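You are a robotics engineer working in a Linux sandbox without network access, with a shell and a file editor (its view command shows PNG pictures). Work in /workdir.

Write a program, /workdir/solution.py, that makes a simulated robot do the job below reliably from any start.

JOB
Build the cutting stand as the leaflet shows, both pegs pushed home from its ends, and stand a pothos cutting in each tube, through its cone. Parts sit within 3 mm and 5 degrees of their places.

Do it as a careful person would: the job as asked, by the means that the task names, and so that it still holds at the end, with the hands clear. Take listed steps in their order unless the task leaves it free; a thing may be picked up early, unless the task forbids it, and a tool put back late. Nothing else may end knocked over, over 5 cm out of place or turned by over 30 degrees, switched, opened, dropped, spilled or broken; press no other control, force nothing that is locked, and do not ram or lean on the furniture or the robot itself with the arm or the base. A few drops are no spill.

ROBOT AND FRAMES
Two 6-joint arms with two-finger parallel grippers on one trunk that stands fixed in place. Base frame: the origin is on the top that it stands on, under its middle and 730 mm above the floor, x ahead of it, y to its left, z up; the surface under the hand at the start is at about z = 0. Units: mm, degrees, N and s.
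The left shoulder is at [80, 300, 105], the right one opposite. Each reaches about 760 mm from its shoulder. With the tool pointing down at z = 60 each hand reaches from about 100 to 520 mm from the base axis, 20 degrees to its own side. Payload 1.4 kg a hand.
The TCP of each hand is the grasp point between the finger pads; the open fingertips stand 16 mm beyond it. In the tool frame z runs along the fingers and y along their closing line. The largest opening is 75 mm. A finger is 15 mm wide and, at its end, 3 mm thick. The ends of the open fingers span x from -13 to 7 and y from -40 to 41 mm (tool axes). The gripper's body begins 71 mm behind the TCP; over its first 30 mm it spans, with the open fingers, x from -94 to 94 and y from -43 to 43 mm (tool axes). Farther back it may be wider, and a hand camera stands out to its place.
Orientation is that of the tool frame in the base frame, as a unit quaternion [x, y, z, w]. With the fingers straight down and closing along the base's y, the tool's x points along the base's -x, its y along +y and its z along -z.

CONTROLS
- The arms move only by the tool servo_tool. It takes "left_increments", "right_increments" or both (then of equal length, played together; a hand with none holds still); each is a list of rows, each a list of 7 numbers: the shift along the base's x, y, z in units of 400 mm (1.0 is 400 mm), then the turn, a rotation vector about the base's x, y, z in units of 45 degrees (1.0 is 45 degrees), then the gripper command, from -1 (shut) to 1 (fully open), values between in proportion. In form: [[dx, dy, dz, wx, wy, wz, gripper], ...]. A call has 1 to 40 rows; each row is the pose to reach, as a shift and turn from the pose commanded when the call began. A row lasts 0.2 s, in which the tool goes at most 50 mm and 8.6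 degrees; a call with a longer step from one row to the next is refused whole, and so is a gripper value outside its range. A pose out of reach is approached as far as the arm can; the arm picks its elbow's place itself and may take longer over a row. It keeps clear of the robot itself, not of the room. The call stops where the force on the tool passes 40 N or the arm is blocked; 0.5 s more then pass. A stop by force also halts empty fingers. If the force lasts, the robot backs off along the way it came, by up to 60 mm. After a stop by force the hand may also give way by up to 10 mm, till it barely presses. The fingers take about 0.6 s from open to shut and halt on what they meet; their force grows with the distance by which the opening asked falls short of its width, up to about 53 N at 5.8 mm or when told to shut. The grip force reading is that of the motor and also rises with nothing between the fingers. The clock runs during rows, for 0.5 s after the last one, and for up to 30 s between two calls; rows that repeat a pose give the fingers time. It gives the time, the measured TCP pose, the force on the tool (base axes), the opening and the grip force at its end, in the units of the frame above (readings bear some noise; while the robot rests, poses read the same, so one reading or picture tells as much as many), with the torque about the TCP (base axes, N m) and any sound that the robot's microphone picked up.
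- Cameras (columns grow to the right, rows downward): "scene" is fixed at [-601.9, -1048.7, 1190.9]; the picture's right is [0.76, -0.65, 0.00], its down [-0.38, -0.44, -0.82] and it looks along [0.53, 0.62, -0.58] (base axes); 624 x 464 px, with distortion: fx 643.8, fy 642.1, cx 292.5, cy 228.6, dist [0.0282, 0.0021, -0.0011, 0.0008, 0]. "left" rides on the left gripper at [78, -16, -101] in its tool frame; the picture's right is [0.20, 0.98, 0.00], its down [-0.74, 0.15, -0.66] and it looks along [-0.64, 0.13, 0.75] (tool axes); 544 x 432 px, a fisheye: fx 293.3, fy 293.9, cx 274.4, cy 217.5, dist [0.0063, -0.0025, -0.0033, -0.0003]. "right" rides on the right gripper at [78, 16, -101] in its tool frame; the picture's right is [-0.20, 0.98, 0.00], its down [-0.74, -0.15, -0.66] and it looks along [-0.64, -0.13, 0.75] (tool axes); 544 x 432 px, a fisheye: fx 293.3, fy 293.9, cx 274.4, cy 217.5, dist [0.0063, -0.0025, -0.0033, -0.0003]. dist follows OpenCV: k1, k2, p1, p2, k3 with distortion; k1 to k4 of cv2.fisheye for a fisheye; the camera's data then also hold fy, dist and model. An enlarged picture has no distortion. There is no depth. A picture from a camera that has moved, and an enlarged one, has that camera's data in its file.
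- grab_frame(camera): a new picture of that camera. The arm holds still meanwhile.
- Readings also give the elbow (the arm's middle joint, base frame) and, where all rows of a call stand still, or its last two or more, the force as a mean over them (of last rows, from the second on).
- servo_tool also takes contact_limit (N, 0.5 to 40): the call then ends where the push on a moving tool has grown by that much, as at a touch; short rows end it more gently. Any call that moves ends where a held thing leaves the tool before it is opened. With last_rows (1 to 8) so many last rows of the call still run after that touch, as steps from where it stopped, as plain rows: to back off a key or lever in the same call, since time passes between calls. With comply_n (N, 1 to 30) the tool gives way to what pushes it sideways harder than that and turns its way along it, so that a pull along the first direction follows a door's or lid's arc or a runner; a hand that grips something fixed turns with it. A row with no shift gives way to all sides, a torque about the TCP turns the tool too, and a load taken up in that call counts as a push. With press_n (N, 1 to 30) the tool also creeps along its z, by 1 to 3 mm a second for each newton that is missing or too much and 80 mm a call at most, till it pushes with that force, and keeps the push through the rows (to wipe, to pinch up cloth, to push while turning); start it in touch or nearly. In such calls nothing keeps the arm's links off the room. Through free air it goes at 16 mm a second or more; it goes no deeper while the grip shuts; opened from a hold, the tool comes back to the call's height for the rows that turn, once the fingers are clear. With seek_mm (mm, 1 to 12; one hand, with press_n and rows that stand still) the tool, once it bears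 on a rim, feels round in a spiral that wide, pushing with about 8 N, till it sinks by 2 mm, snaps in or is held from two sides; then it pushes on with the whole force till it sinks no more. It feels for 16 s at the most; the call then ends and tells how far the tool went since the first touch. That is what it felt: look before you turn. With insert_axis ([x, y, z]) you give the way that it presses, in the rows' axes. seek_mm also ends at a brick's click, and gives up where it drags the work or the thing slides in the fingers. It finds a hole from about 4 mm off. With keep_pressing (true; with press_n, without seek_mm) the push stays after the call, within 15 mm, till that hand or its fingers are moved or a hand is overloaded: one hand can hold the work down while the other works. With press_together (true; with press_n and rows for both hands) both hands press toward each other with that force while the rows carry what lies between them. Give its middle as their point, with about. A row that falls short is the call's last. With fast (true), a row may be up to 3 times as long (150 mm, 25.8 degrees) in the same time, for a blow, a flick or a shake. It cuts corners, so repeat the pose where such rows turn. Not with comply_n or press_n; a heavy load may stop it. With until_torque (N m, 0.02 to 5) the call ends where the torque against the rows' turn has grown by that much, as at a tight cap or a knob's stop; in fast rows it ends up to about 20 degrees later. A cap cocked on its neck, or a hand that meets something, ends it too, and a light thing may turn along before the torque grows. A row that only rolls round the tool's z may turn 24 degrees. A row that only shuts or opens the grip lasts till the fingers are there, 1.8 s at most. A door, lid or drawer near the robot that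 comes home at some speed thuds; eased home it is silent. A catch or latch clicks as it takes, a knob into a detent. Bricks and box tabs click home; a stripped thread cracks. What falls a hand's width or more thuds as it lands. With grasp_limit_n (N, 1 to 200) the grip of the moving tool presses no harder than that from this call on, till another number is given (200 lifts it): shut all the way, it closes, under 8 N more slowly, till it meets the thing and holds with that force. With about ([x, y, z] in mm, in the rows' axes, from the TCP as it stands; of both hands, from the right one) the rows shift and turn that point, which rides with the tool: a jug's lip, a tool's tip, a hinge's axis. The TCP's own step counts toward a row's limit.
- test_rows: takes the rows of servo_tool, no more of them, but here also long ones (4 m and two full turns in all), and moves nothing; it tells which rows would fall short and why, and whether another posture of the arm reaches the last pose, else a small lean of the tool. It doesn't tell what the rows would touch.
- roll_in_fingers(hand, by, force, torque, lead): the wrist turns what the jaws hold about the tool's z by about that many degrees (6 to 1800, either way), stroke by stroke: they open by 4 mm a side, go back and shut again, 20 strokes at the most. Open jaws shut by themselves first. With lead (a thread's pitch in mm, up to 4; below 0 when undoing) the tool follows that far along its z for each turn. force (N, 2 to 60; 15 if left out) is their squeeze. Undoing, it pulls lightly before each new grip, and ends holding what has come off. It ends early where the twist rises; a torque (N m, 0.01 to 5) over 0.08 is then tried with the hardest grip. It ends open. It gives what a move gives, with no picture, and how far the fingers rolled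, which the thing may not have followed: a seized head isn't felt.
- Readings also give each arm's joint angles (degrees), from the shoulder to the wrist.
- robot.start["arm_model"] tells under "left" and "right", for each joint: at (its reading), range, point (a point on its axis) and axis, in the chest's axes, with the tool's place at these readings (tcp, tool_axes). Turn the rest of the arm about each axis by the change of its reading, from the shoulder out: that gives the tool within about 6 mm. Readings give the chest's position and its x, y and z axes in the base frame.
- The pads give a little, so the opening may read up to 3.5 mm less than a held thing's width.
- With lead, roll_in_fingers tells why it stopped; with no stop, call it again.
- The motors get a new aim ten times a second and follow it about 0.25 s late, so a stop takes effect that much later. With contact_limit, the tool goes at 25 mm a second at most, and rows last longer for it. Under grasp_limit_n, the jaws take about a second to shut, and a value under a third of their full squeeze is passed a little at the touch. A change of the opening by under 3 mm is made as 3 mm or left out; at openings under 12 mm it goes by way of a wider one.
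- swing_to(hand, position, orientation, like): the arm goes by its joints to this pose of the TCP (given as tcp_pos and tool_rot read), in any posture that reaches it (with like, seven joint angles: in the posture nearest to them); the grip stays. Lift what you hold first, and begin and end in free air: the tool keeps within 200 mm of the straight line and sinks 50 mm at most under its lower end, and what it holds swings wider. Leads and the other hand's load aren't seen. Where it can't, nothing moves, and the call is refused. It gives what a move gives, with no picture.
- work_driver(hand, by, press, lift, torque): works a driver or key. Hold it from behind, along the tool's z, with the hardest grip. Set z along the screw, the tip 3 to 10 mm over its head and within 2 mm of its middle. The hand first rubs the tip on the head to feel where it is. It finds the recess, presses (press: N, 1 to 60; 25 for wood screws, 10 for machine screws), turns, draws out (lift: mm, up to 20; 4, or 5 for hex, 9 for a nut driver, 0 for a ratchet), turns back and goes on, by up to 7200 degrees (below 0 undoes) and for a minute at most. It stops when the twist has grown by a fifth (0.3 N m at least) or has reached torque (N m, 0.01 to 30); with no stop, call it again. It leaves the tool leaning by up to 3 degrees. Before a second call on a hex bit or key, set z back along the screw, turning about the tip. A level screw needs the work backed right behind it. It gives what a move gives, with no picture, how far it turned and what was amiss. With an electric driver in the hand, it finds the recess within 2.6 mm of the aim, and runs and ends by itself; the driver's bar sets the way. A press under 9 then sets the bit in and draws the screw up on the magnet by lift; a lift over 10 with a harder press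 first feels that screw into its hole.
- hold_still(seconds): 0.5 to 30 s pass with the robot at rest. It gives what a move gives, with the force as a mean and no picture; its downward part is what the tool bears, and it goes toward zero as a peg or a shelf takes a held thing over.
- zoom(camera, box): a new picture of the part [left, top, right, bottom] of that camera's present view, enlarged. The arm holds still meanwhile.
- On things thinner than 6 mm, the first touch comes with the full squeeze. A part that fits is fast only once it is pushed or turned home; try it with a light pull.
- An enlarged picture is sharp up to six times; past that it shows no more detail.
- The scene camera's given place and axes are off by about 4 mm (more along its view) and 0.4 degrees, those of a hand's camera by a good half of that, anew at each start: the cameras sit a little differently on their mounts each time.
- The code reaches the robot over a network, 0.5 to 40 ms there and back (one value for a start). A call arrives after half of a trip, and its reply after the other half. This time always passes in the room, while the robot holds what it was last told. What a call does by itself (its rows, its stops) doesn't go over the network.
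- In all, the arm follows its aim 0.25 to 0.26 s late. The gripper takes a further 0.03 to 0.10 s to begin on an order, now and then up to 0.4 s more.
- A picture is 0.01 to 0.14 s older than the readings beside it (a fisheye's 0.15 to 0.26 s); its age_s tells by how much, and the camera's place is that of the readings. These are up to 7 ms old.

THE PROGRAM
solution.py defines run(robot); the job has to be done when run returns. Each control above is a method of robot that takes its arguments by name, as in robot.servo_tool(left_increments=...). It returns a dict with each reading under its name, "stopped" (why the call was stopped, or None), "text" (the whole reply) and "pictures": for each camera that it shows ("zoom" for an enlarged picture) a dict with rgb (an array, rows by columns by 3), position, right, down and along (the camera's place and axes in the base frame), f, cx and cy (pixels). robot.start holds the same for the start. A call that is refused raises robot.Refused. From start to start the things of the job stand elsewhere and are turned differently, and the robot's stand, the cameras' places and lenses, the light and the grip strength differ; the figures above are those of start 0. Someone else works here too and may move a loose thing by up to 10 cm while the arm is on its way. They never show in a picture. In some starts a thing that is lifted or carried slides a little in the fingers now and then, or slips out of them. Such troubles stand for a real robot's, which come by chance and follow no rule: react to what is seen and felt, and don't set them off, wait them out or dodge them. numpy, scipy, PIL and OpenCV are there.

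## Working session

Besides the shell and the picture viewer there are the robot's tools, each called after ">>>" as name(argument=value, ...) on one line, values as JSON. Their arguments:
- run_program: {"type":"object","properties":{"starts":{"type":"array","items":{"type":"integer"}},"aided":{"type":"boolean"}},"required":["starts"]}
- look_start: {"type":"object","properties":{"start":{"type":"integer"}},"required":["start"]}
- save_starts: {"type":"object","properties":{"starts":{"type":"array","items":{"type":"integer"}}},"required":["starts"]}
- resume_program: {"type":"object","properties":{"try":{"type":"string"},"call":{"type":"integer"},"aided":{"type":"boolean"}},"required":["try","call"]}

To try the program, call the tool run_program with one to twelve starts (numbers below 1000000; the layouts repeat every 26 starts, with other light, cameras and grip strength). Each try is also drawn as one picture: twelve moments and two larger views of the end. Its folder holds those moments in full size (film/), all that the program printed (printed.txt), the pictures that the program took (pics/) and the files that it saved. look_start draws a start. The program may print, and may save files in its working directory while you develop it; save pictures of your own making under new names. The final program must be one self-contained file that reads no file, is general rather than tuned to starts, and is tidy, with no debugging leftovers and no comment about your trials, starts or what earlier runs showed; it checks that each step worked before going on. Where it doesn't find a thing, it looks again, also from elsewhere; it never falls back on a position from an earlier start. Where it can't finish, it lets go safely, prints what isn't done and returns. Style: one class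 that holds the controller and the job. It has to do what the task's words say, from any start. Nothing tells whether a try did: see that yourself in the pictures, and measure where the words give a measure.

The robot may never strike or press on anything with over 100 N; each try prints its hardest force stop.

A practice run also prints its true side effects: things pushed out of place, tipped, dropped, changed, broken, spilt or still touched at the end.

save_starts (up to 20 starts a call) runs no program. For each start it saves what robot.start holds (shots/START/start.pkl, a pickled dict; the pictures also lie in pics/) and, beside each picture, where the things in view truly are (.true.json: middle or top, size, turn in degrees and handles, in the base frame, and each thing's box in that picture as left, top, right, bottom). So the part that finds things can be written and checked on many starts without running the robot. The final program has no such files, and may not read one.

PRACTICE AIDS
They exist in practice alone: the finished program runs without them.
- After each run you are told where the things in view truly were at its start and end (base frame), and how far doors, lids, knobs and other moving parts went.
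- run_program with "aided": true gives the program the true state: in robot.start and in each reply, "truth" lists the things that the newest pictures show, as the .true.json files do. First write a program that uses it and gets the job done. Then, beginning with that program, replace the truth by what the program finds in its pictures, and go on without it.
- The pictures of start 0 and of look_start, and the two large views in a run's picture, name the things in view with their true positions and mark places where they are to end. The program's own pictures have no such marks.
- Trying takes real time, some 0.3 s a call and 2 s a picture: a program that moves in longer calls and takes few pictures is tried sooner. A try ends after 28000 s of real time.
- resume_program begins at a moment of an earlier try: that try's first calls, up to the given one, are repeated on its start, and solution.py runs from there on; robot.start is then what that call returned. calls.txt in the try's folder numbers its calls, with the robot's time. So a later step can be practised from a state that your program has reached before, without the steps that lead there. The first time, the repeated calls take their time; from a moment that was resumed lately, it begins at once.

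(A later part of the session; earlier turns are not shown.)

```bash
cd /workdir && sed -n 830,1130p core.py
```

```text
                nominal=shift(60, 300 * side), errors=ERROR_MEAN.copy(), spring=np.zeros(6), play=0.0,
                opening=FULL_OPENING, asked=FULL_OPENING, held=None, grip=None, read=None)
            arm.foot = arm.nominal
            arm.read = self.read_joints(hand)
            arm.mount = inverse(frames(arm.nominal, arm.read)[-1]) @ camera_pose(self.lenses[hand])
        self.scene_pose = camera_pose(self.lenses['scene'])
        self.things, self.serial, self.board = [], 0, None
        self.unknown = [box((400, 0, 55), (1200, 2400, 110)),
                        moved([box((150, 0, 150), (300, 2400, 300))], shift(x=425) @ turn('y', 30))[0]]
        self.room = POLE + [moved(WALL, shift(x=705))[0]]

    # ------------------------------------------------------------ where the arms are

    def read_joints(self, hand):
        """The motors' angles, sharpened by the finer reading of the TCP."""
        q, side, foot = self.reply[hand + '_joint angles'], -SIDE[hand], self.arms[hand].nominal
        a = np.array([side * q[0], q[1], q[3], q[4], side * (q[5] - 90), side * q[6]])
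        places = frames(foot, a + 0.01 * np.eye(7, 6, -1))[-1][:, :3, 3]
        J = (places[1:] - places[0]).T / 0.01
        return a + np.linalg.solve(J.T @ J + 2 * np.eye(6), J.T @ (self.reply[hand + '_tcp_pos'] - places[0]))

    def joints(self, hand):
        """The true angles of the links."""
        arm = self.arms[hand]
        return arm.read + joint_errors(arm.errors, arm.read, self.payload(hand)) + np.eye(6)[0] * arm.play * arm.errors[PLAY]

    def payload(self, hand):
        held = self.arms[hand].held
        return WEIGHTS.get(held.kind, 0.0) if held else 0.0

    def tool(self, hand, a=None):
        return frames(self.arms[hand].foot, self.joints(hand) if a is None else a)[-1]

    def camera(self, hand, a=None):
        arm = self.arms[hand]
        return self.tool(hand, a) @ arm.mount @ twist(arm.errors[MOUNT])

    def solve(self, hand, T):
        return joints_for(self.arms[hand].foot, T)

    def slack(self, hand, a):
        """Degrees left to the nearest joint limit or to the stretched arm; negative beyond reach."""
        a = a - self.arms[hand].errors[ZEROS]
        return np.nan_to_num(np.minimum(np.minimum(a - LOW, HIGH - a).min(-1), (a[..., 2] - 22) / 2), nan=-99)

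    def arm_solids(self, hand, camera=True, a=None):
        links = frames(self.arms[hand].foot, self.joints(hand) if a is None else a)
        bodies = LINKS + [hand_solids(hand, self.arms[hand].opening, camera)]
        return [s for body, T in zip(bodies, links) for s in moved(body, T)]

    # ------------------------------------------------------------ where the things are

    def add(self, kind, T, host=None):
        self.serial += 1
        self.things.append(Record(serial=self.serial, kind=kind, T=T, host=host, seat=None, views=None, mishaps=0))
        return self.things[-1]

    def put(self, thing, T):
        """Notes a new pose for a thing and for all that sits in it."""
        for other in self.things:
            if other.host is thing:
                other.T = T @ inverse(thing.T) @ other.T
        thing.T = T

    def solids(self, things):
        return [s for t in things for s in moved(SHAPES[t.kind].solids, t.T)]

    def blockers(self, *without):
        return [s for t in self.things if t not in without for s in moved(SHAPES[t.kind].opaque, t.T, -0.6)]

    def obstacles(self, hand, without=(), other_posture=None):
        things = [t for t in self.things if t is not self.arms[hand].held and t not in without]
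        return self.room + self.unknown + self.solids(things) + moved(self.arm_solids(OTHER[hand], a=other_posture), np.eye(4), 8)

    # ------------------------------------------------------------ keeping clear

    def clearance(self, hand, a, obstacles, opening=None, load=None, floor=0.0, far=40.0):
        """For each posture, the least gap between the arm with its load and the table, the obstacles or itself."""
        if len(a) > 300:
            return np.concatenate([self.clearance(hand, half, obstacles, opening, load, floor, far) for half in np.array_split(a, 2)])
        if not len(a):
            return np.zeros(0)
        arm = self.arms[hand]
        links = frames(arm.foot, a)
        tip = hand_balls(hand, arm.opening if opening is None else opening)
        tip = tip if load is None else np.vstack([tip, load])
        bodies = LINK_BALLS[1:] + [tip]
        points = np.concatenate([apply(T, b[:, :3]) for T, b in zip(links[1:], bodies)], 1)
        radii = np.concatenate([b[:, 3] for b in bodies])
        gaps = np.minimum(points[..., 2] - radii - floor, far)
        for T, link in zip(links[:3], LINKS):
            local = apply(inverse(T) @ links[-1], tip[:, :3]).reshape(-1, 3)
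            gap = np.min([distance(s, local) for s in link], 0).reshape(len(a), -1) - tip[:, 3] - 6
            gap[:, (tip[:, 2] < -90) & (tip[:, 0] < 0) & (link is LINKS[2])] = far
            gaps[:, -len(tip):] = np.minimum(gaps[:, -len(tip):], gap)
        gaps, points, radii = gaps.ravel(), points.reshape(-1, 3), np.tile(radii, len(a))
        x, y, z = np.ascontiguousarray(points.T)
        reach = radii + far
        for s in obstacles:
            (cx, cy, cz), (ex, ey, ez) = s.T[:3, 3], abs(s.T[:3, :3]) @ s.half
            i = np.flatnonzero(abs(y - cy) < ey + reach)
            i = i[(abs(z[i] - cz) < ez + reach[i]) & (abs(x[i] - cx) < ex + reach[i])]
            if len(i):
                gaps[i] = np.minimum(gaps[i], distance(s, points[i]) - radii[i])
        return gaps.reshape(len(a), -1).min(1)

    def load(self, hand):
        arm = self.arms[hand]
        return balls(moved(SHAPES[arm.held.kind].solids, arm.grip), 9) if arm.held else None

    def travel_of(self, hand, a):
        """The length of each step of a chain of postures, at the part of the hand that goes farthest."""
        marks = apply(self.tool(hand, a), [(0, 0, 16), (90, 0, -105), (-95, 0, -170)])
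        return norm(np.diff(marks, axis=0)).max(1)

    def between(self, hand, a, b, step=14):
        length = self.travel_of(hand, np.linspace(a, b, 6)).sum()
        return np.linspace(a, b, int(length / step) + 2)

    def rising(self, hand, a, height):
        """Postures that take the TCP straight up, the hand leaning outward only as far as the joints ask."""
        T, out, lean = self.tool(hand, a), [a], 0.0
        sideways = turn('z', a[0])
        for z in np.arange(10, height + 9.9, 10):
            leans = lean + np.arange(0, 9)
            poses = shift(*T[:3, 3]) @ shift(z=z) @ sideways @ turn('y', -leans) @ inverse(sideways) @ shift(*-T[:3, 3]) @ T
            options = self.solve(hand, poses)
            fine = np.flatnonzero(self.slack(hand, options) >= min(5, self.slack(hand, a) - 0.5))
            if not len(fine):
                break
            lean = leans[fine[0]]
            out.append(options[fine[0]])
        return np.array(out)

    def find_way(self, hand, goal):
        """A chain of postures to the goal, clear of everything known, and its gaps; None if there is no way."""
        start, obstacles, load = self.joints(hand), self.obstacles(hand), self.load(hand)
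        ends = self.clearance(hand, np.array([start, goal]), obstacles, load=load)
        if ends[1] < 1:
            return None
        ups = [self.rising(hand, a, 160) for a in (start, goal)]

        def drawn_in(a, share):
            return a + share * (np.array([a[0], -15, 68, 68, 0, a[5]]) - a)

        def routes():
            yield [start, goal]
            for i, j in ((0, 5), (5, 0), (5, 5), (10, 10), (16, 16)):
                yield [*ups[0][:i + 1:2], *ups[1][:j + 1:2][::-1]]
            for s, t in ((0.3, 0.3), (0.6, 0.6), (1, 0.4), (0.4, 1), (1, 1)):
                yield [start, drawn_in(start, s), drawn_in(goal, t), goal]
            for _ in range(40):
                first, last = (up[:self.rng.integers(1, 18):2] for up in ups)
                vias = [drawn_in(a, self.rng.uniform(0.1, 1)) + self.rng.normal(size=6) * (12, 10, 10, 15, 20, 30) for a in (first[-1], last[-1])]
                yield [*first, *np.clip(vias, LOW + (8, 8, 35, 8, 8, 8), HIGH - 8), *last[::-1]]

        for margin, slope in ((30, 0.25), (14, 0.06)):
            for route in routes():
                a = np.vstack([start] + [self.between(hand, p, q)[1:] for p, q in zip(route, route[1:])])
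                gone = np.r_[0, np.cumsum(self.travel_of(hand, a))]
                need = np.minimum(margin, np.minimum(ends[0] - 2 + slope * gone, ends[1] - 2 + slope * (gone[-1] - gone)))
                if (self.clearance(hand, a[1::4], obstacles, load=load) >= need[1::4]).all():
                    gaps = self.clearance(hand, a, obstacles, load=load)
                    if (gaps >= need).all():
                        return a[1:], gaps[1:]
        return None

    # ------------------------------------------------------------ moving

    def command(self, hand, aims, **options):
        """Sends aims, given as motor angles, one a row; arm.spring is how far the last aim leads the motors."""
        arm = self.arms[hand]
        chain = np.vstack([arm.read + arm.spring, np.clip(aims, LOW - 1, HIGH + 1)])
        poses = frames(arm.nominal, chain)[-1]
        steps = untwist(inverse(poses[:-1]) @ poses[1:])
        counts = np.maximum(norm(steps[:, :3]) / 47, norm(steps[:, 3:]) / 8.2).astype(int) + 1
        chain = np.vstack([np.linspace(a, b, n + 1)[1:] for a, b, n in zip(chain, chain[1:], counts)])
        for k in range(0, len(chain), 40):
            aims = chain[k:k + 40]
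            start, poses = frames(arm.nominal, arm.read + arm.spring)[-1], frames(arm.nominal, aims)[-1]
            rows = np.c_[(poses - start)[:, :3, 3] / 400, untwist(poses @ inverse(start))[:, 3:] / 45, np.full(len(aims), 2 * arm.asked / FULL_OPENING - 1)]
            self.take_reply(self.robot.servo_tool(**{hand + '_increments': rows.tolist()}, **options))
            stopped = self.reply['stopped']
            arm.spring = np.zeros(6) if stopped else aims[-1] - arm.read
            if stopped:
                raise RuntimeError(f'the {hand} arm was stopped: {stopped}')

    def take_reply(self, reply):
        self.reply = reply
        for hand, arm in self.arms.items():
            before, arm.read = arm.read, self.read_joints(hand)
            arm.spring = arm.spring + before - arm.read
            arm.play = np.clip(arm.play - (arm.read[0] - before[0]) / arm.errors[PLAY], -1, 1)
            arm.opening = reply[hand + '_grip_width']
            if arm.held:
                arm.held.T = self.tool(hand) @ arm.grip

    def motor_angles(self, hand, a):
        return a - joint_errors(self.arms[hand].errors, a, self.payload(hand))

    def follow(self, hand, postures, speed):
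        """Goes through a chain of postures, easing in and out, with the aims ahead by the friction."""
        arm = self.arms[hand]
        postures = np.vstack([self.joints(hand), postures])
        turns = norm(untwist(inverse(self.tool(hand, postures[:-1])) @ self.tool(hand, postures[1:]))[:, 3:])
        clock = np.r_[0, np.cumsum(np.maximum(self.travel_of(hand, postures) / speed, turns / 26) + 1e-6)]
        count = int(clock[-1] / 0.2) + 3
        pace = np.minimum(np.minimum(np.arange(1, count + 1), np.arange(count, 0, -1)), 3)
        times = np.r_[0, np.cumsum(pace)] / pace.sum() * clock[-1]
        a = self.motor_angles(hand, np.array([np.interp(times, clock, column) for column in postures.T]).T)
        lead, aims = np.clip(arm.spring, -FRICTION, FRICTION), []
        for last, now in zip(a, a[1:]):
            lead = np.clip(lead + 3 * (now - last), -0.8 * FRICTION, 0.8 * FRICTION)
            aims.append(now + lead)
        self.command(hand, np.array(aims))

    def go(self, hand, goal):
        """Goes to a posture, slowly where the way is narrow."""
        way = self.find_way(hand, goal)
        if way:
            self.follow(hand, way[0], np.clip(5 * way[1], 45, 190))
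        return bool(way)

    def reach(self, hand, poses):
        a = self.solve(hand, poses)
        if np.isnan(a).any():
            raise RuntimeError(f'the {hand} arm cannot reach that far')
        return a

    def glide(self, hand, T, speed=35):
        """Takes the tool to a pose on the straight way."""
        here = self.tool(hand)
        step = untwist(inverse(here) @ T)
        shares = np.linspace(0, 1, int(max(norm(step[:3]) / 4, norm(step[3:]) / 2)) + 2)[1:, None]
        self.follow(hand, self.reach(hand, here @ twist(shares * step)), speed)

    def wiggle(self, hand, postures, strengths=GENTLE):
        """Goes through postures, one a row, with a shake that overcomes the friction of the joints and of a tight fit."""
        shake = (strengths * (-1) ** np.arange(len(strengths)))[:, None] * SHAKE
        self.command(hand, self.motor_angles(hand, postures) + shake)
        self.arms[hand].play = 0.0

    def pressing(self, hand, poses, point, force):
        """The postures to aim at, so that the tool stays at these poses while a point of it presses with a force."""
        a = self.reach(hand, poses)
        levers = np.stack([apply(self.tool(hand, a + d), point) - apply(poses, point) for d in 0.01 * np.eye(6)], -2) / np.radians(10)
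        return a + GIVE * (levers * np.asarray(force)[..., None, :]).sum(-1)

    def settle(self, hand, T, tolerance=1.2, points=((0, 0, 0),), tries=3):
        """Shakes the joints free of their friction, in free air, until these points of the tool are where the pose puts them."""
        arm = self.arms[hand]
        for _ in range(tries):
            self.wiggle(hand, self.reach(hand, T), FADING)
            arm.spring *= np.interp(abs(arm.spring), (0.2, 0.8), (0.65, 0.15))
            if norm(apply(self.tool(hand), points) - apply(T, points)).max() < tolerance:
                return True
        return False

    def set_fingers(self, hand, opening, **options):
        arm = self.arms[hand]
        arm.asked = opening
        self.command(hand, np.tile(arm.read + arm.spring, (4, 1)), **options)

    def park(self, hand):
        return abs(self.joints(hand) - parked(hand)).max() < 4 or self.go(hand, parked(hand))

    # ------------------------------------------------------------ looking

    def look(self, camera, points=None, pad=10, frame=None):
        """An enlarged picture that holds the points."""
        lens = self.lenses[camera]
        size = np.array(lens['rgb'].shape[1::-1])
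        C = self.scene_pose if camera == 'scene' else self.camera(camera)
        if frame is None:
            uv = lens_pixels(lens, apply(inverse(C), points))
            low, high = np.clip(uv.min(0) - pad, 0, size - 60), np.clip(uv.max(0) + pad, 60, size)
            grow = np.maximum(130 - (high - low), 0) / 2
            frame = np.r_[np.maximum(low - grow, 0), np.minimum(high + grow, size)]
        reply = self.robot.zoom(camera=camera, box=[int(v) for v in frame])
        blockers = [s for hand in SIDE for s in moved(self.arm_solids(hand, hand != camera), np.eye(4), 1 if hand == camera else 5)]
        return make_view(reply['pictures']['zoom'], C, blockers + POLE)

    def in_sight(self, hand, a, points, blockers=(), frame=(15, 15, 529, 417)):
        """For each posture, which of the points the hand's camera would see."""
        arm = self.arms[hand]
        tool, C = self.tool(hand, a), self.camera(hand, a)
        uv = lens_pixels(self.lenses[hand], apply(inverse(C), points))
        seen = (uv > frame[:2]).all(-1) & (uv < frame[2:]).all(-1)
        local = apply(inverse(tool), points).reshape(-1, 3)
        seen &= ~hidden(arm.mount[:3, 3], local, hand_solids(hand, arm.opening, False)).reshape(seen.shape)
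        links = frames(arm.foot, a)
        for k in np.flatnonzero(seen.any(1)) if blockers else ():
            body = moved(LINKS[0], links[0][k]) + moved(LINKS[1][:1], links[1][k])
            seen[k, seen[k]] = ~hidden(C[k, :3, 3], points[seen[k]], body + blockers)
        return seen

    def tour(self, hand, postures):
        """Goes to each of the postures in turn, the nearest first, and rests there."""
        if postures:
            self.park(OTHER[hand])
        while postures:
```

```bash
cd /workdir && sed -n 1130,1470p core.py
```

```text
        while postures:
            here = self.joints(hand)
            if self.go(hand, postures.pop(int(np.argmin([abs(a - here).max() for a in postures])))):
                self.take_reply(self.robot.hold_still(seconds=0.5))
                yield

    def scan(self, region, count, views):
        """So many more views that each spot of a region has been seen from above, and several times."""
        spots = grid(np.arange(max(region[0][0], 60), min(region[1][0], 730), 45),
                     np.arange(max(region[0][1], -820), min(region[1][1], 830), 45), (0, 100))

        def quality(C):
            sight = spots - C[..., None, :3, 3]
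            return np.clip(-1.4 * unit(sight)[..., 2] - 0.2, 0, 1) * np.clip(450 / norm(sight), 0, 1)

        blockers, options, worth = POLE + self.blockers(), [], []
        for hand in SIDE:
            a = self.rng.uniform((-110, -45, 40, 20, -80, -140), (110, 50, 150, 130, 80, 140), (4000, 6)).clip(LOW + 5, HIGH - 5)
            a = a[(self.tool(hand, a)[:, 2, 3] > 150) & (self.camera(hand, a)[:, 2, 2] < -0.5)][:700]
            a = a[self.clearance(hand, a, self.obstacles(hand, other_posture=parked(OTHER[hand]))) > 30]
            options += [(hand, posture) for posture in a]
            worth.append(self.in_sight(hand, a, spots, blockers, WIDE) * quality(self.camera(hand, a)))
        worth, chosen = np.vstack(worth), []
        seen = sum((shows(v, spots, blockers) * quality(v.C) for v in views), np.zeros(len(spots)))
        for _ in range(count):
            chosen.append((worth @ 0.15 ** seen).argmax())
            seen += worth[chosen[-1]]
            worth[chosen[-1]] = 0
        return [self.look(hand, frame=WIDE) for hand in SIDE
                for _ in self.tour(hand, [options[i][1] for i in chosen if options[i][0] == hand])]

    def close_views(self, hand, points, count, blockers, steep=50, near=170):
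        """Close views of the points from different sides."""
        arm, middle, n = self.arms[hand], points.mean(0), 12000
        uniform = self.rng.uniform
        eye = shift(*middle) @ turn('z', uniform(0, 360, n)) @ turn('y', uniform(0, 90, n)) @ shift(z=uniform(near, near + 260, n))
        C = eye @ turn('x', 180) @ turn('z', uniform(0, 360, n)) @ turn('x', uniform(-32, -5, n)) @ turn('y', uniform(-28, 28, n))
        a = self.solve(hand, C @ inverse(arm.mount @ twist(arm.errors[MOUNT])))
        sight = C[:, :3, 3] - middle
        cost = norm(sight) / 100 + abs(np.degrees(np.arcsin(unit(sight)[:, 2])) - steep) / 15 + abs(a - self.joints(hand)).max(1) / 100
        i = np.flatnonzero((self.slack(hand, a) > 4) & (self.tool(hand, a)[:, 2, 3] > 70))
        i = i[np.argsort(cost[i])[:700]]
        i = i[self.clearance(hand, a[i], self.obstacles(hand, other_posture=parked(OTHER[hand]))) > 30][:300]
        cost, chosen = cost[i] + 6 * (1 - self.in_sight(hand, a[i], points, blockers + POLE).mean(1)), []
        for _ in range(min(count, len(i))):
            chosen.append(i[cost.argmin()])
            cost = cost + 1.5 / (0.05 + norm(unit(sight[i]) - unit(sight[chosen[-1]]))) ** 1.5
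        return [self.look(hand, points) for _ in self.tour(hand, list(a[chosen]))]

    # ------------------------------------------------------------ calibration

    def board_in_camera(self, hand, errors, read, play, board):
        arm = self.arms[hand]
        a = read + joint_errors(errors, read) + np.eye(6)[0] * play[..., None] * errors[PLAY]
        return inverse(frames(arm.nominal @ twist(errors[FOOT]), a)[-1] @ arm.mount @ twist(errors[MOUNT])) @ board

    def calibration_postures(self, hand, board, count):
        """Postures with the board in sight that together tell the most about the arm's errors."""
        arm = self.arms[hand]
        toward = np.degrees(np.arctan2(*(board - arm.nominal)[1::-1, 3]))
        a = self.rng.uniform((toward - 65, -35, 30, -30, -70, -105), (toward + 65, 65, 135, 80, 70, 105), (6000, 6))
        a = a[(self.tool(hand, a)[:, 2, 3] > 140) & (self.tool(hand, a)[:, 0, 3] > 60)]
        marks = apply(board, grid(span(200, 100), (-48, 48), (24,)))
        a = a[self.in_sight(hand, a, marks).mean(1) > 0.75][:400]
        a = a[self.clearance(hand, a, self.obstacles(hand, other_posture=parked(OTHER[hand]))) > 30]
        seen = self.board_in_camera(hand, arm.errors, a, np.zeros(len(a)), board)
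        J = np.stack([untwist(inverse(seen) @ self.board_in_camera(hand, arm.errors + d, a, np.zeros(len(a)), board))
                      for d in np.diag(ERROR_SPREAD) * 0.01], -1) * 100
        J /= np.array([0.4, 0.4, 0.6, 0.3, 0.1, 0.1])[:, None] * (0.3 + norm(seen[:, :3, 3]) / 400)[:, None, None]
        chosen, known = [], np.eye(len(ERROR_SPREAD))
        for _ in range(min(count, len(a))):
            gain = np.linalg.slogdet(np.eye(6) + J @ np.linalg.inv(known) @ np.swapaxes(J, 1, 2))[1]
            gain[chosen] = -9
            chosen.append(gain.argmax())
            known = known + J[chosen[-1]].T @ J[chosen[-1]]
        return list(a[chosen])

    def sight_board(self, hand, board, doubt):
        """Measures the board from where the hand's camera is, whose aim may be off by doubt degrees."""
        arm, form = self.arms[hand], SHAPES['board']
        view = self.look(hand, apply(board, corners(form.solids)), 10 + 4 * doubt)
        turns = grid(*[span(doubt, max(doubt / 8, 0.5))] * 3)
        poses = view.C @ twist(np.c_[0 * turns, turns]) @ inverse(view.C) @ board
        found = best_fit([view], form, board, poses, match(view, form, board, poses, 6), (40, 40, 40, 15, 15, 15))
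        if found.share < 0.7 or found.count < 80:
            return None
        doubts = np.linalg.inv(found.information / 0.5 ** 2 + 1e-4 * np.eye(6)) + np.diag([0.2, 0.2, 0.2, 0.25, 0.04, 0.04]) ** 2
        return Record(hand=hand, read=arm.read, play=arm.play, seen=inverse(view.C) @ found.T,
                      weight=np.linalg.cholesky(np.linalg.inv(doubts)).T)

    def adjust(self, sightings, guess):
        """Finds both arms' errors and the board's place from all sightings of the board."""
        n = len(ERROR_MEAN)
        spread = np.r_[ERROR_SPREAD, ERROR_SPREAD, 12, 12, 2]
        mean = np.r_[ERROR_MEAN, ERROR_MEAN, guess[:2, 3], yaw_of(guess)]
        groups = [(k, hand, {key: np.array([getattr(s, key) for s in sightings if s.hand == hand]) for key in ('read', 'play', 'seen', 'weight')})
                  for k, hand in enumerate(SIDE) if any(s.hand == hand for s in sightings)]

        def misses(x):
            return np.concatenate([(g['weight'] @ untwist(inverse(g['seen']) @ self.board_in_camera(
                hand, x[k * n:k * n + n], g['read'], g['play'], flat(*x[-3:])))[..., None])[..., 0] for k, hand, g in groups])

        x = mean.copy()
        for scale in (100, 12, 5, 4):
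            miss = misses(x)
            J = np.stack([(misses(x + d) - miss).ravel() for d in np.diag(spread) * 0.01], -1) * 100
            weight = np.repeat(1 / (1 + (norm(miss) / scale) ** 2), 6)
            x += spread * np.linalg.solve(J.T @ (J * weight[:, None]) + np.eye(len(x)), -J.T @ (weight * miss.ravel()) - (x - mean) / spread)
        for k, arm in enumerate(self.arms.values()):
            arm.errors = x[k * n:k * n + n]
            arm.foot = arm.nominal @ twist(arm.errors[FOOT])
        return flat(*x[-3:])

    def calibrate(self, guess):
        sightings, board = [], guess
        for hand in SIDE:
            mine = 0
            for _ in self.tour(hand, self.calibration_postures(hand, board, 12)):
                sighting = self.sight_board(hand, board, 7 if mine < 3 else 3)
                if sighting:
                    sightings.append(sighting)
                    mine += 1
                    if mine in (3, 6):
                        board = self.adjust(sightings, guess)
            if mine < 5:
                raise RuntimeError(f'the {hand} camera could not find the base board')
        return self.adjust(sightings, guess)

    # ------------------------------------------------------------ finding things

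    def first_sight_of_board(self):
        """The board as the scene camera shows it; the arm on its side bows aside in case it hides the board."""
        views, form = [], SHAPES['board']
        hand = 'left' if self.scene_pose[1, 3] > 0 else 'right'
        self.park(OTHER[hand])
        for posture in (parked(hand), (95 * SIDE[hand], 25, 60, 60, 0, 0), (50 * SIDE[hand], 30, 60, 45, 0, 0)):
            self.go(hand, np.array(posture, float))
            views += [self.look('scene', grid((200, 580), (y - 230, y + 230), (0, 30)), 0) for y in (-300, 0, 300)]
            guesses = [(score, locate(views, form, T, 8, (8, 8, 8, 0.4, 0.4, 3))) for T, score in spot(views, form, TABLE, 4, [])]
            score, found = max(guesses, key=lambda guess: guess[0] * guess[1].share)
            if score > 0.55 and found.share > 0.7:
                break
        return flat(*found.T[:2, 3], yaw_of(found.T))

    def missing(self, kind):
        return INVENTORY[kind][0] - sum(t.kind == kind for t in self.things)

    def greens(self, views, wanted=None):
        """The green in the views, without that of the known cuttings other than the wanted one."""
        cuttings = [t for t in self.things if t.kind == 'cutting']
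        printed = [s for t in self.things if t.kind in ('leaflet', 'carton') for s in moved(SHAPES[t.kind].solids[:1], t.T, 3)]
        maps = green_maps(views, self.blockers(*cuttings), printed)
        for thing in cuttings:
            for view, chart in zip(views, maps) if thing is not wanted else ():
                erase_cutting(view, [chart], thing.T)
        return maps

    def sightings(self, kind, views, region, count):
        """The poses of things of a kind that the views show and that are not known yet."""
        (_, least_score, least_share), form, poses = INVENTORY[kind], SHAPES[kind], []
        if kind == 'cutting':
            return [T for T, score in spot_cuttings(views, self.greens(views), region, count, self.rng) if score > least_score]
        for T, score in spot(views, form, region, count + 4, self.blockers()):
            middle, known = apply(T, form.solids[0].T[None, :3, 3]), [s for P in poses for s in moved(form.solids, P)]
            if len(poses) < count and score > least_score and all(distance(s, middle) > 5 for s in self.solids(self.things) + known):
                blockers = self.blockers()
                best = sorted(views, key=lambda v: -len(visible_edges(v, form, T, blockers)[0]))[:6]
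                found = locate(best, form, T, 12 if kind in ('leaflet', 'carton') else 5, STANDING, blockers)
                if 0.6 * least_share < found.share < least_share:
                    points = corners(moved(form.solids, found.T))
                    found = locate(self.close_views(nearer_hand(points), points, 3, blockers), form, found.T, 4, STANDING, blockers)
                if found.share > least_share:
                    poses.append(found.T)
        return poses

    def take_stock(self):
        """Looks over the table, from ever new sides, until nothing is missing."""
        views = []
        for count in (30, 10, 10):
            views += self.scan(TABLE, count, views)
            for kind in filter(self.missing, INVENTORY):
                for T in self.sightings(kind, views, TABLE, self.missing(kind)):
                    thing = self.add(kind, T)
                    for content, offset in IN_RACK if kind == 'rack' else ():
                        self.add(content, T @ offset, thing)
            if not self.missing('leaflet') and not self.missing('carton'):
                self.unknown = self.unknown[:1]
            if not any(map(self.missing, INVENTORY)):
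                break

    def survey(self):
        for hand in SIDE:
            self.follow(hand, self.rising(hand, self.joints(hand), 130)[1:], 100)
        self.board = self.add('board', self.calibrate(self.first_sight_of_board()))
        self.take_stock()
        self.unknown = self.unknown[1:]
        self.room = POLE + moved(WALL, shift(x=max(705, corners(self.solids(self.things))[:, 0].max())))

    # ------------------------------------------------------------ planning

    def access(self, hand, thing, part, T, turns, usable, rise, hosts, ignored=()):
        """For each grip: what it costs to hold the thing at T, or so turned, and to raise it; and how the open hand comes and goes."""
        grip, turned = grid(np.flatnonzero(usable), np.arange(len(turns))).T
        poses = T @ turns[turned] @ part.grips[grip]
        others = self.obstacles(hand, [thing, *hosts, *ignored], parked(OTHER[hand]))
        fingers = hand_balls(hand, part.opening)

        def cost_at(poses):
            _, first, back = np.unique(poses.reshape(-1, 16).round(1) + 0, axis=0, return_index=True, return_inverse=True)
            a = self.solve(hand, poses[first])
            slack, cost = self.slack(hand, a), np.full(len(a), np.inf)
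            i = np.flatnonzero((slack > 2.5) & (apply(poses[first], fingers[:, :3])[..., 2].min(1) > 1))
            i = i[self.clearance(hand, a[i], self.solids(hosts), part.opening, far=3) > 1]
            gap = self.clearance(hand, a[i], others, part.opening, floor=-20, far=20)
            cost[i] = np.where(gap > 3, 12 / np.maximum(gap, 1) + 8 / slack[i] + 0.01 * abs(a[i, 4]), np.inf)
            return cost[back.ravel()]

        def clear_of_thing(local):
            points = apply(local, fingers[:, :3]).reshape(-1, 3)
            gaps = np.min([distance(s, points) for s in SHAPES[thing.kind].solids], 0)
            return (gaps.reshape(len(local), -1) - fingers[:, 3]).min(1) > 1

        cost = np.zeros(len(poses))
        for height in np.linspace(0, rise, int(rise / 45) + 2):
            i = np.flatnonzero(np.isfinite(cost))
            cost[i] = np.maximum(cost[i], cost_at(shift(z=height) @ poses[i])) if len(i) else 0
        ways = unit(np.array([0, 0.5, 1])[:, None, None] * (0, 0, 1) - np.array([1, 0.5, 0])[:, None, None] * poses[:, :3, 2])
        extra = np.tile(np.where(np.isfinite(cost), 0, np.inf), (3, 1))
        for way, trouble in zip(ways, extra):
            for back in (0, HOVER / 3, HOVER * 2 / 3, HOVER):
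                i = np.flatnonzero(np.isfinite(trouble))
                if len(i):
                    away = shift(*(back * way[i]).T) @ poses[i]
                    trouble[i] += np.where(clear_of_thing(inverse(T @ turns[turned[i]]) @ away), cost_at(away) / 6 if back else 0, np.inf)
        cost += extra.min(0) + thing.mishaps * self.rng.uniform(0, 1, len(cost))
        out = Record(cost=np.full(len(usable), np.inf), turn=np.zeros((len(usable), 4, 4)), way=np.zeros((len(usable), 3)))
        order = np.argsort(-cost)
        out.cost[grip[order]], out.turn[grip[order]] = cost[order], turns[turned[order]]
        out.way[grip[order]] = ways[extra.argmin(0)[order], order]
        return out

    def usable(self, part, *ways):
        """For each hand, the grips that serve any of these ways; without ways, all."""
        return {hand: np.any([np.isfinite(w[hand].cost) for w in ways] or [np.ones(len(part.grips))], 0) for hand in SIDE}

    def ways_to_take(self, thing, part, T, usable, ignored=()):
        hosts = [] if T is not thing.T or not thing.host else self.stand() if thing.host is self.board else [thing.host]
        return {hand: self.access(hand, thing, part, T, part.symmetry, usable[hand], part.lift, hosts, ignored) for hand in SIDE}

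    def ways_to_seat(self, thing, part, seat, usable, ignored=()):
        turns = ANY_YAW if thing.kind == 'cutting' else part.symmetry
        way = ENTRIES[thing.kind]
        T = self.before_seat(thing.kind, seat, way.last)
        return {hand: self.access(hand, thing, part, T, turns, usable[hand], way.depth + 14, self.stand(), ignored) for hand in SIDE}

    def before_seat(self, kind, seat, gap, aside=np.eye(4)):
        """A part's pose on its way into a seat."""
        frame = ENTRIES[kind].frame
        return self.board.T @ seat @ frame @ shift(z=gap) @ aside @ inverse(frame)

    def best_move(self, thing, part, takes, leaves, seat=None, place=None):
        """The best hand and grip for both ends of a move; None if no grip serves both."""
        moves = []
        for hand in SIDE:
            take, leave = takes[hand], leaves[hand]
            cost = part.cost + take.cost + leave.cost
            i = cost.argmin()
            moves.append(Record(cost=cost[i], hand=hand, thing=thing, part=part, grip=part.grips[i], take_turn=take.turn[i],
                                way_in=take.way[i], leave_turn=leave.turn[i], way_out=leave.way[i], seat=seat, place=place))
        move = min(moves, key=lambda m: m.cost)
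        return move if np.isfinite(move.cost) else None

    def free_places(self, thing, count, apart=0):
        """Poses in which a thing could lie or stand on the bare table, the roomiest first, at least so far apart from the board."""
        n = 1500
        poses = flat(*self.rng.uniform((150, -660, 0), (580, 660, 360), (n, 3)).T) @ resting(thing.kind, thing.T)
        body = balls(SHAPES[thing.kind].solids, 14)
        points = apply(poses, body[:, :3]).reshape(-1, 3)
        feet = [s for arm in self.arms.values() for s in moved([drum(0, 100, 75)], arm.foot)]
        solids = self.room + feet + self.solids([t for t in self.things if t is not thing])
        solids += moved(SHAPES['board'].solids, self.board.T, apart)
        room = (np.min([distance(s, points) for s in solids], 0).reshape(n, -1) - body[:, 3]).min(1)
        far = norm(poses[:, :2, 3] - (330, 0 if not apart else thing.T[1, 3]))
        order = np.argsort(far / 8 - np.minimum(room, 60) + self.rng.uniform(0, 25, n))
        return poses[order[room[order] > 15][:count]]

    def plan(self, thing, seat, ignored=(), relay=True):
        """The next move on a thing's way to its seat: there, or to a place from which a hand can take it there."""
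        part = PARTS[thing.kind]
        takes = self.ways_to_take(thing, part, thing.T, self.usable(part), ignored)
        move = self.best_move(thing, part, takes, self.ways_to_seat(thing, part, seat, self.usable(part, takes), ignored), seat=seat)
        if move or not relay or not any(map(np.any, self.usable(part, takes).values())):
            return move
        leaves, moves = self.ways_to_seat(thing, part, seat, self.usable(part), ignored), []
        for T in self.free_places(thing, 40) if any(map(np.any, self.usable(part, leaves).values())) else ():
            halts = self.ways_to_take(thing, part, T, self.usable(part, takes, leaves), ignored)
            first, second = self.best_move(thing, part, takes, halts, place=T), self.best_move(thing, part, halts, leaves)
            if first and second:
                first.cost += second.cost
                moves.append(first)
            if len(moves) == 3:
                break
        return min(moves, key=lambda m: m.cost, default=None)

    def plan_aside(self, thing):
        """A move that takes a thing to a roomy place away from the board."""
        for part in [PARTS[thing.kind]] + SPARE_GRIPS.get(thing.kind, []):
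            takes, moves = self.ways_to_take(thing, part, thing.T, self.usable(part)), []
            for T in self.free_places(thing, 40, 50) if any(map(np.any, self.usable(part, takes).values())) else ():
                moves += filter(None, [self.best_move(thing, part, takes, self.ways_to_take(thing, part, T, self.usable(part, takes)), place=T)])
                if len(moves) == 4:
                    break
            if moves:
                return min(moves, key=lambda m: m.cost)
        return None

    def loose(self, *kinds):
        return [t for t in self.things if t.kind in kinds and t.seat is None]

    def gap(self, thing, solids):
        body = balls(self.solids([thing]), 5)
        return min((distance(s, body[:, :3]) - body[:, 3]).min() for s in solids)

    def lying_on(self, thing):
        """The loose cuttings that a thing would carry along if it were lifted."""
        swept = [s for z in range(10, 130, 6) for s in moved(self.solids([thing]), shift(z=z))]
        return [t for t in self.loose('cutting') if t is not thing and self.gap(t, swept) < 2]

    def options(self, kind, seats):
        """Moves that bring a step forward, the most direct first; None for each that cannot be made."""
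        things = sorted(self.loose(kind), key=lambda t: t.T[1, 3])
        seats = sorted(seats, key=lambda seat: (self.board.T @ seat)[1, 3])
        pairs = [(things[i], seats[j]) for i, j in sorted(np.ndindex(len(things), len(seats)),
                                                          key=lambda p: (things[p[0]].mishaps, abs(p[0] - p[1])))]
        for cutting in self.lying_on(self.board):
            yield self.measured(cutting) and self.plan_aside(cutting)
        for relay in (False, True):
            for thing, seat in pairs:
                yield not self.lying_on(thing) and self.measured(thing) and self.plan(thing, seat, relay=relay)
        for thing, seat in pairs:
            for cutting in self.lying_on(thing):
```

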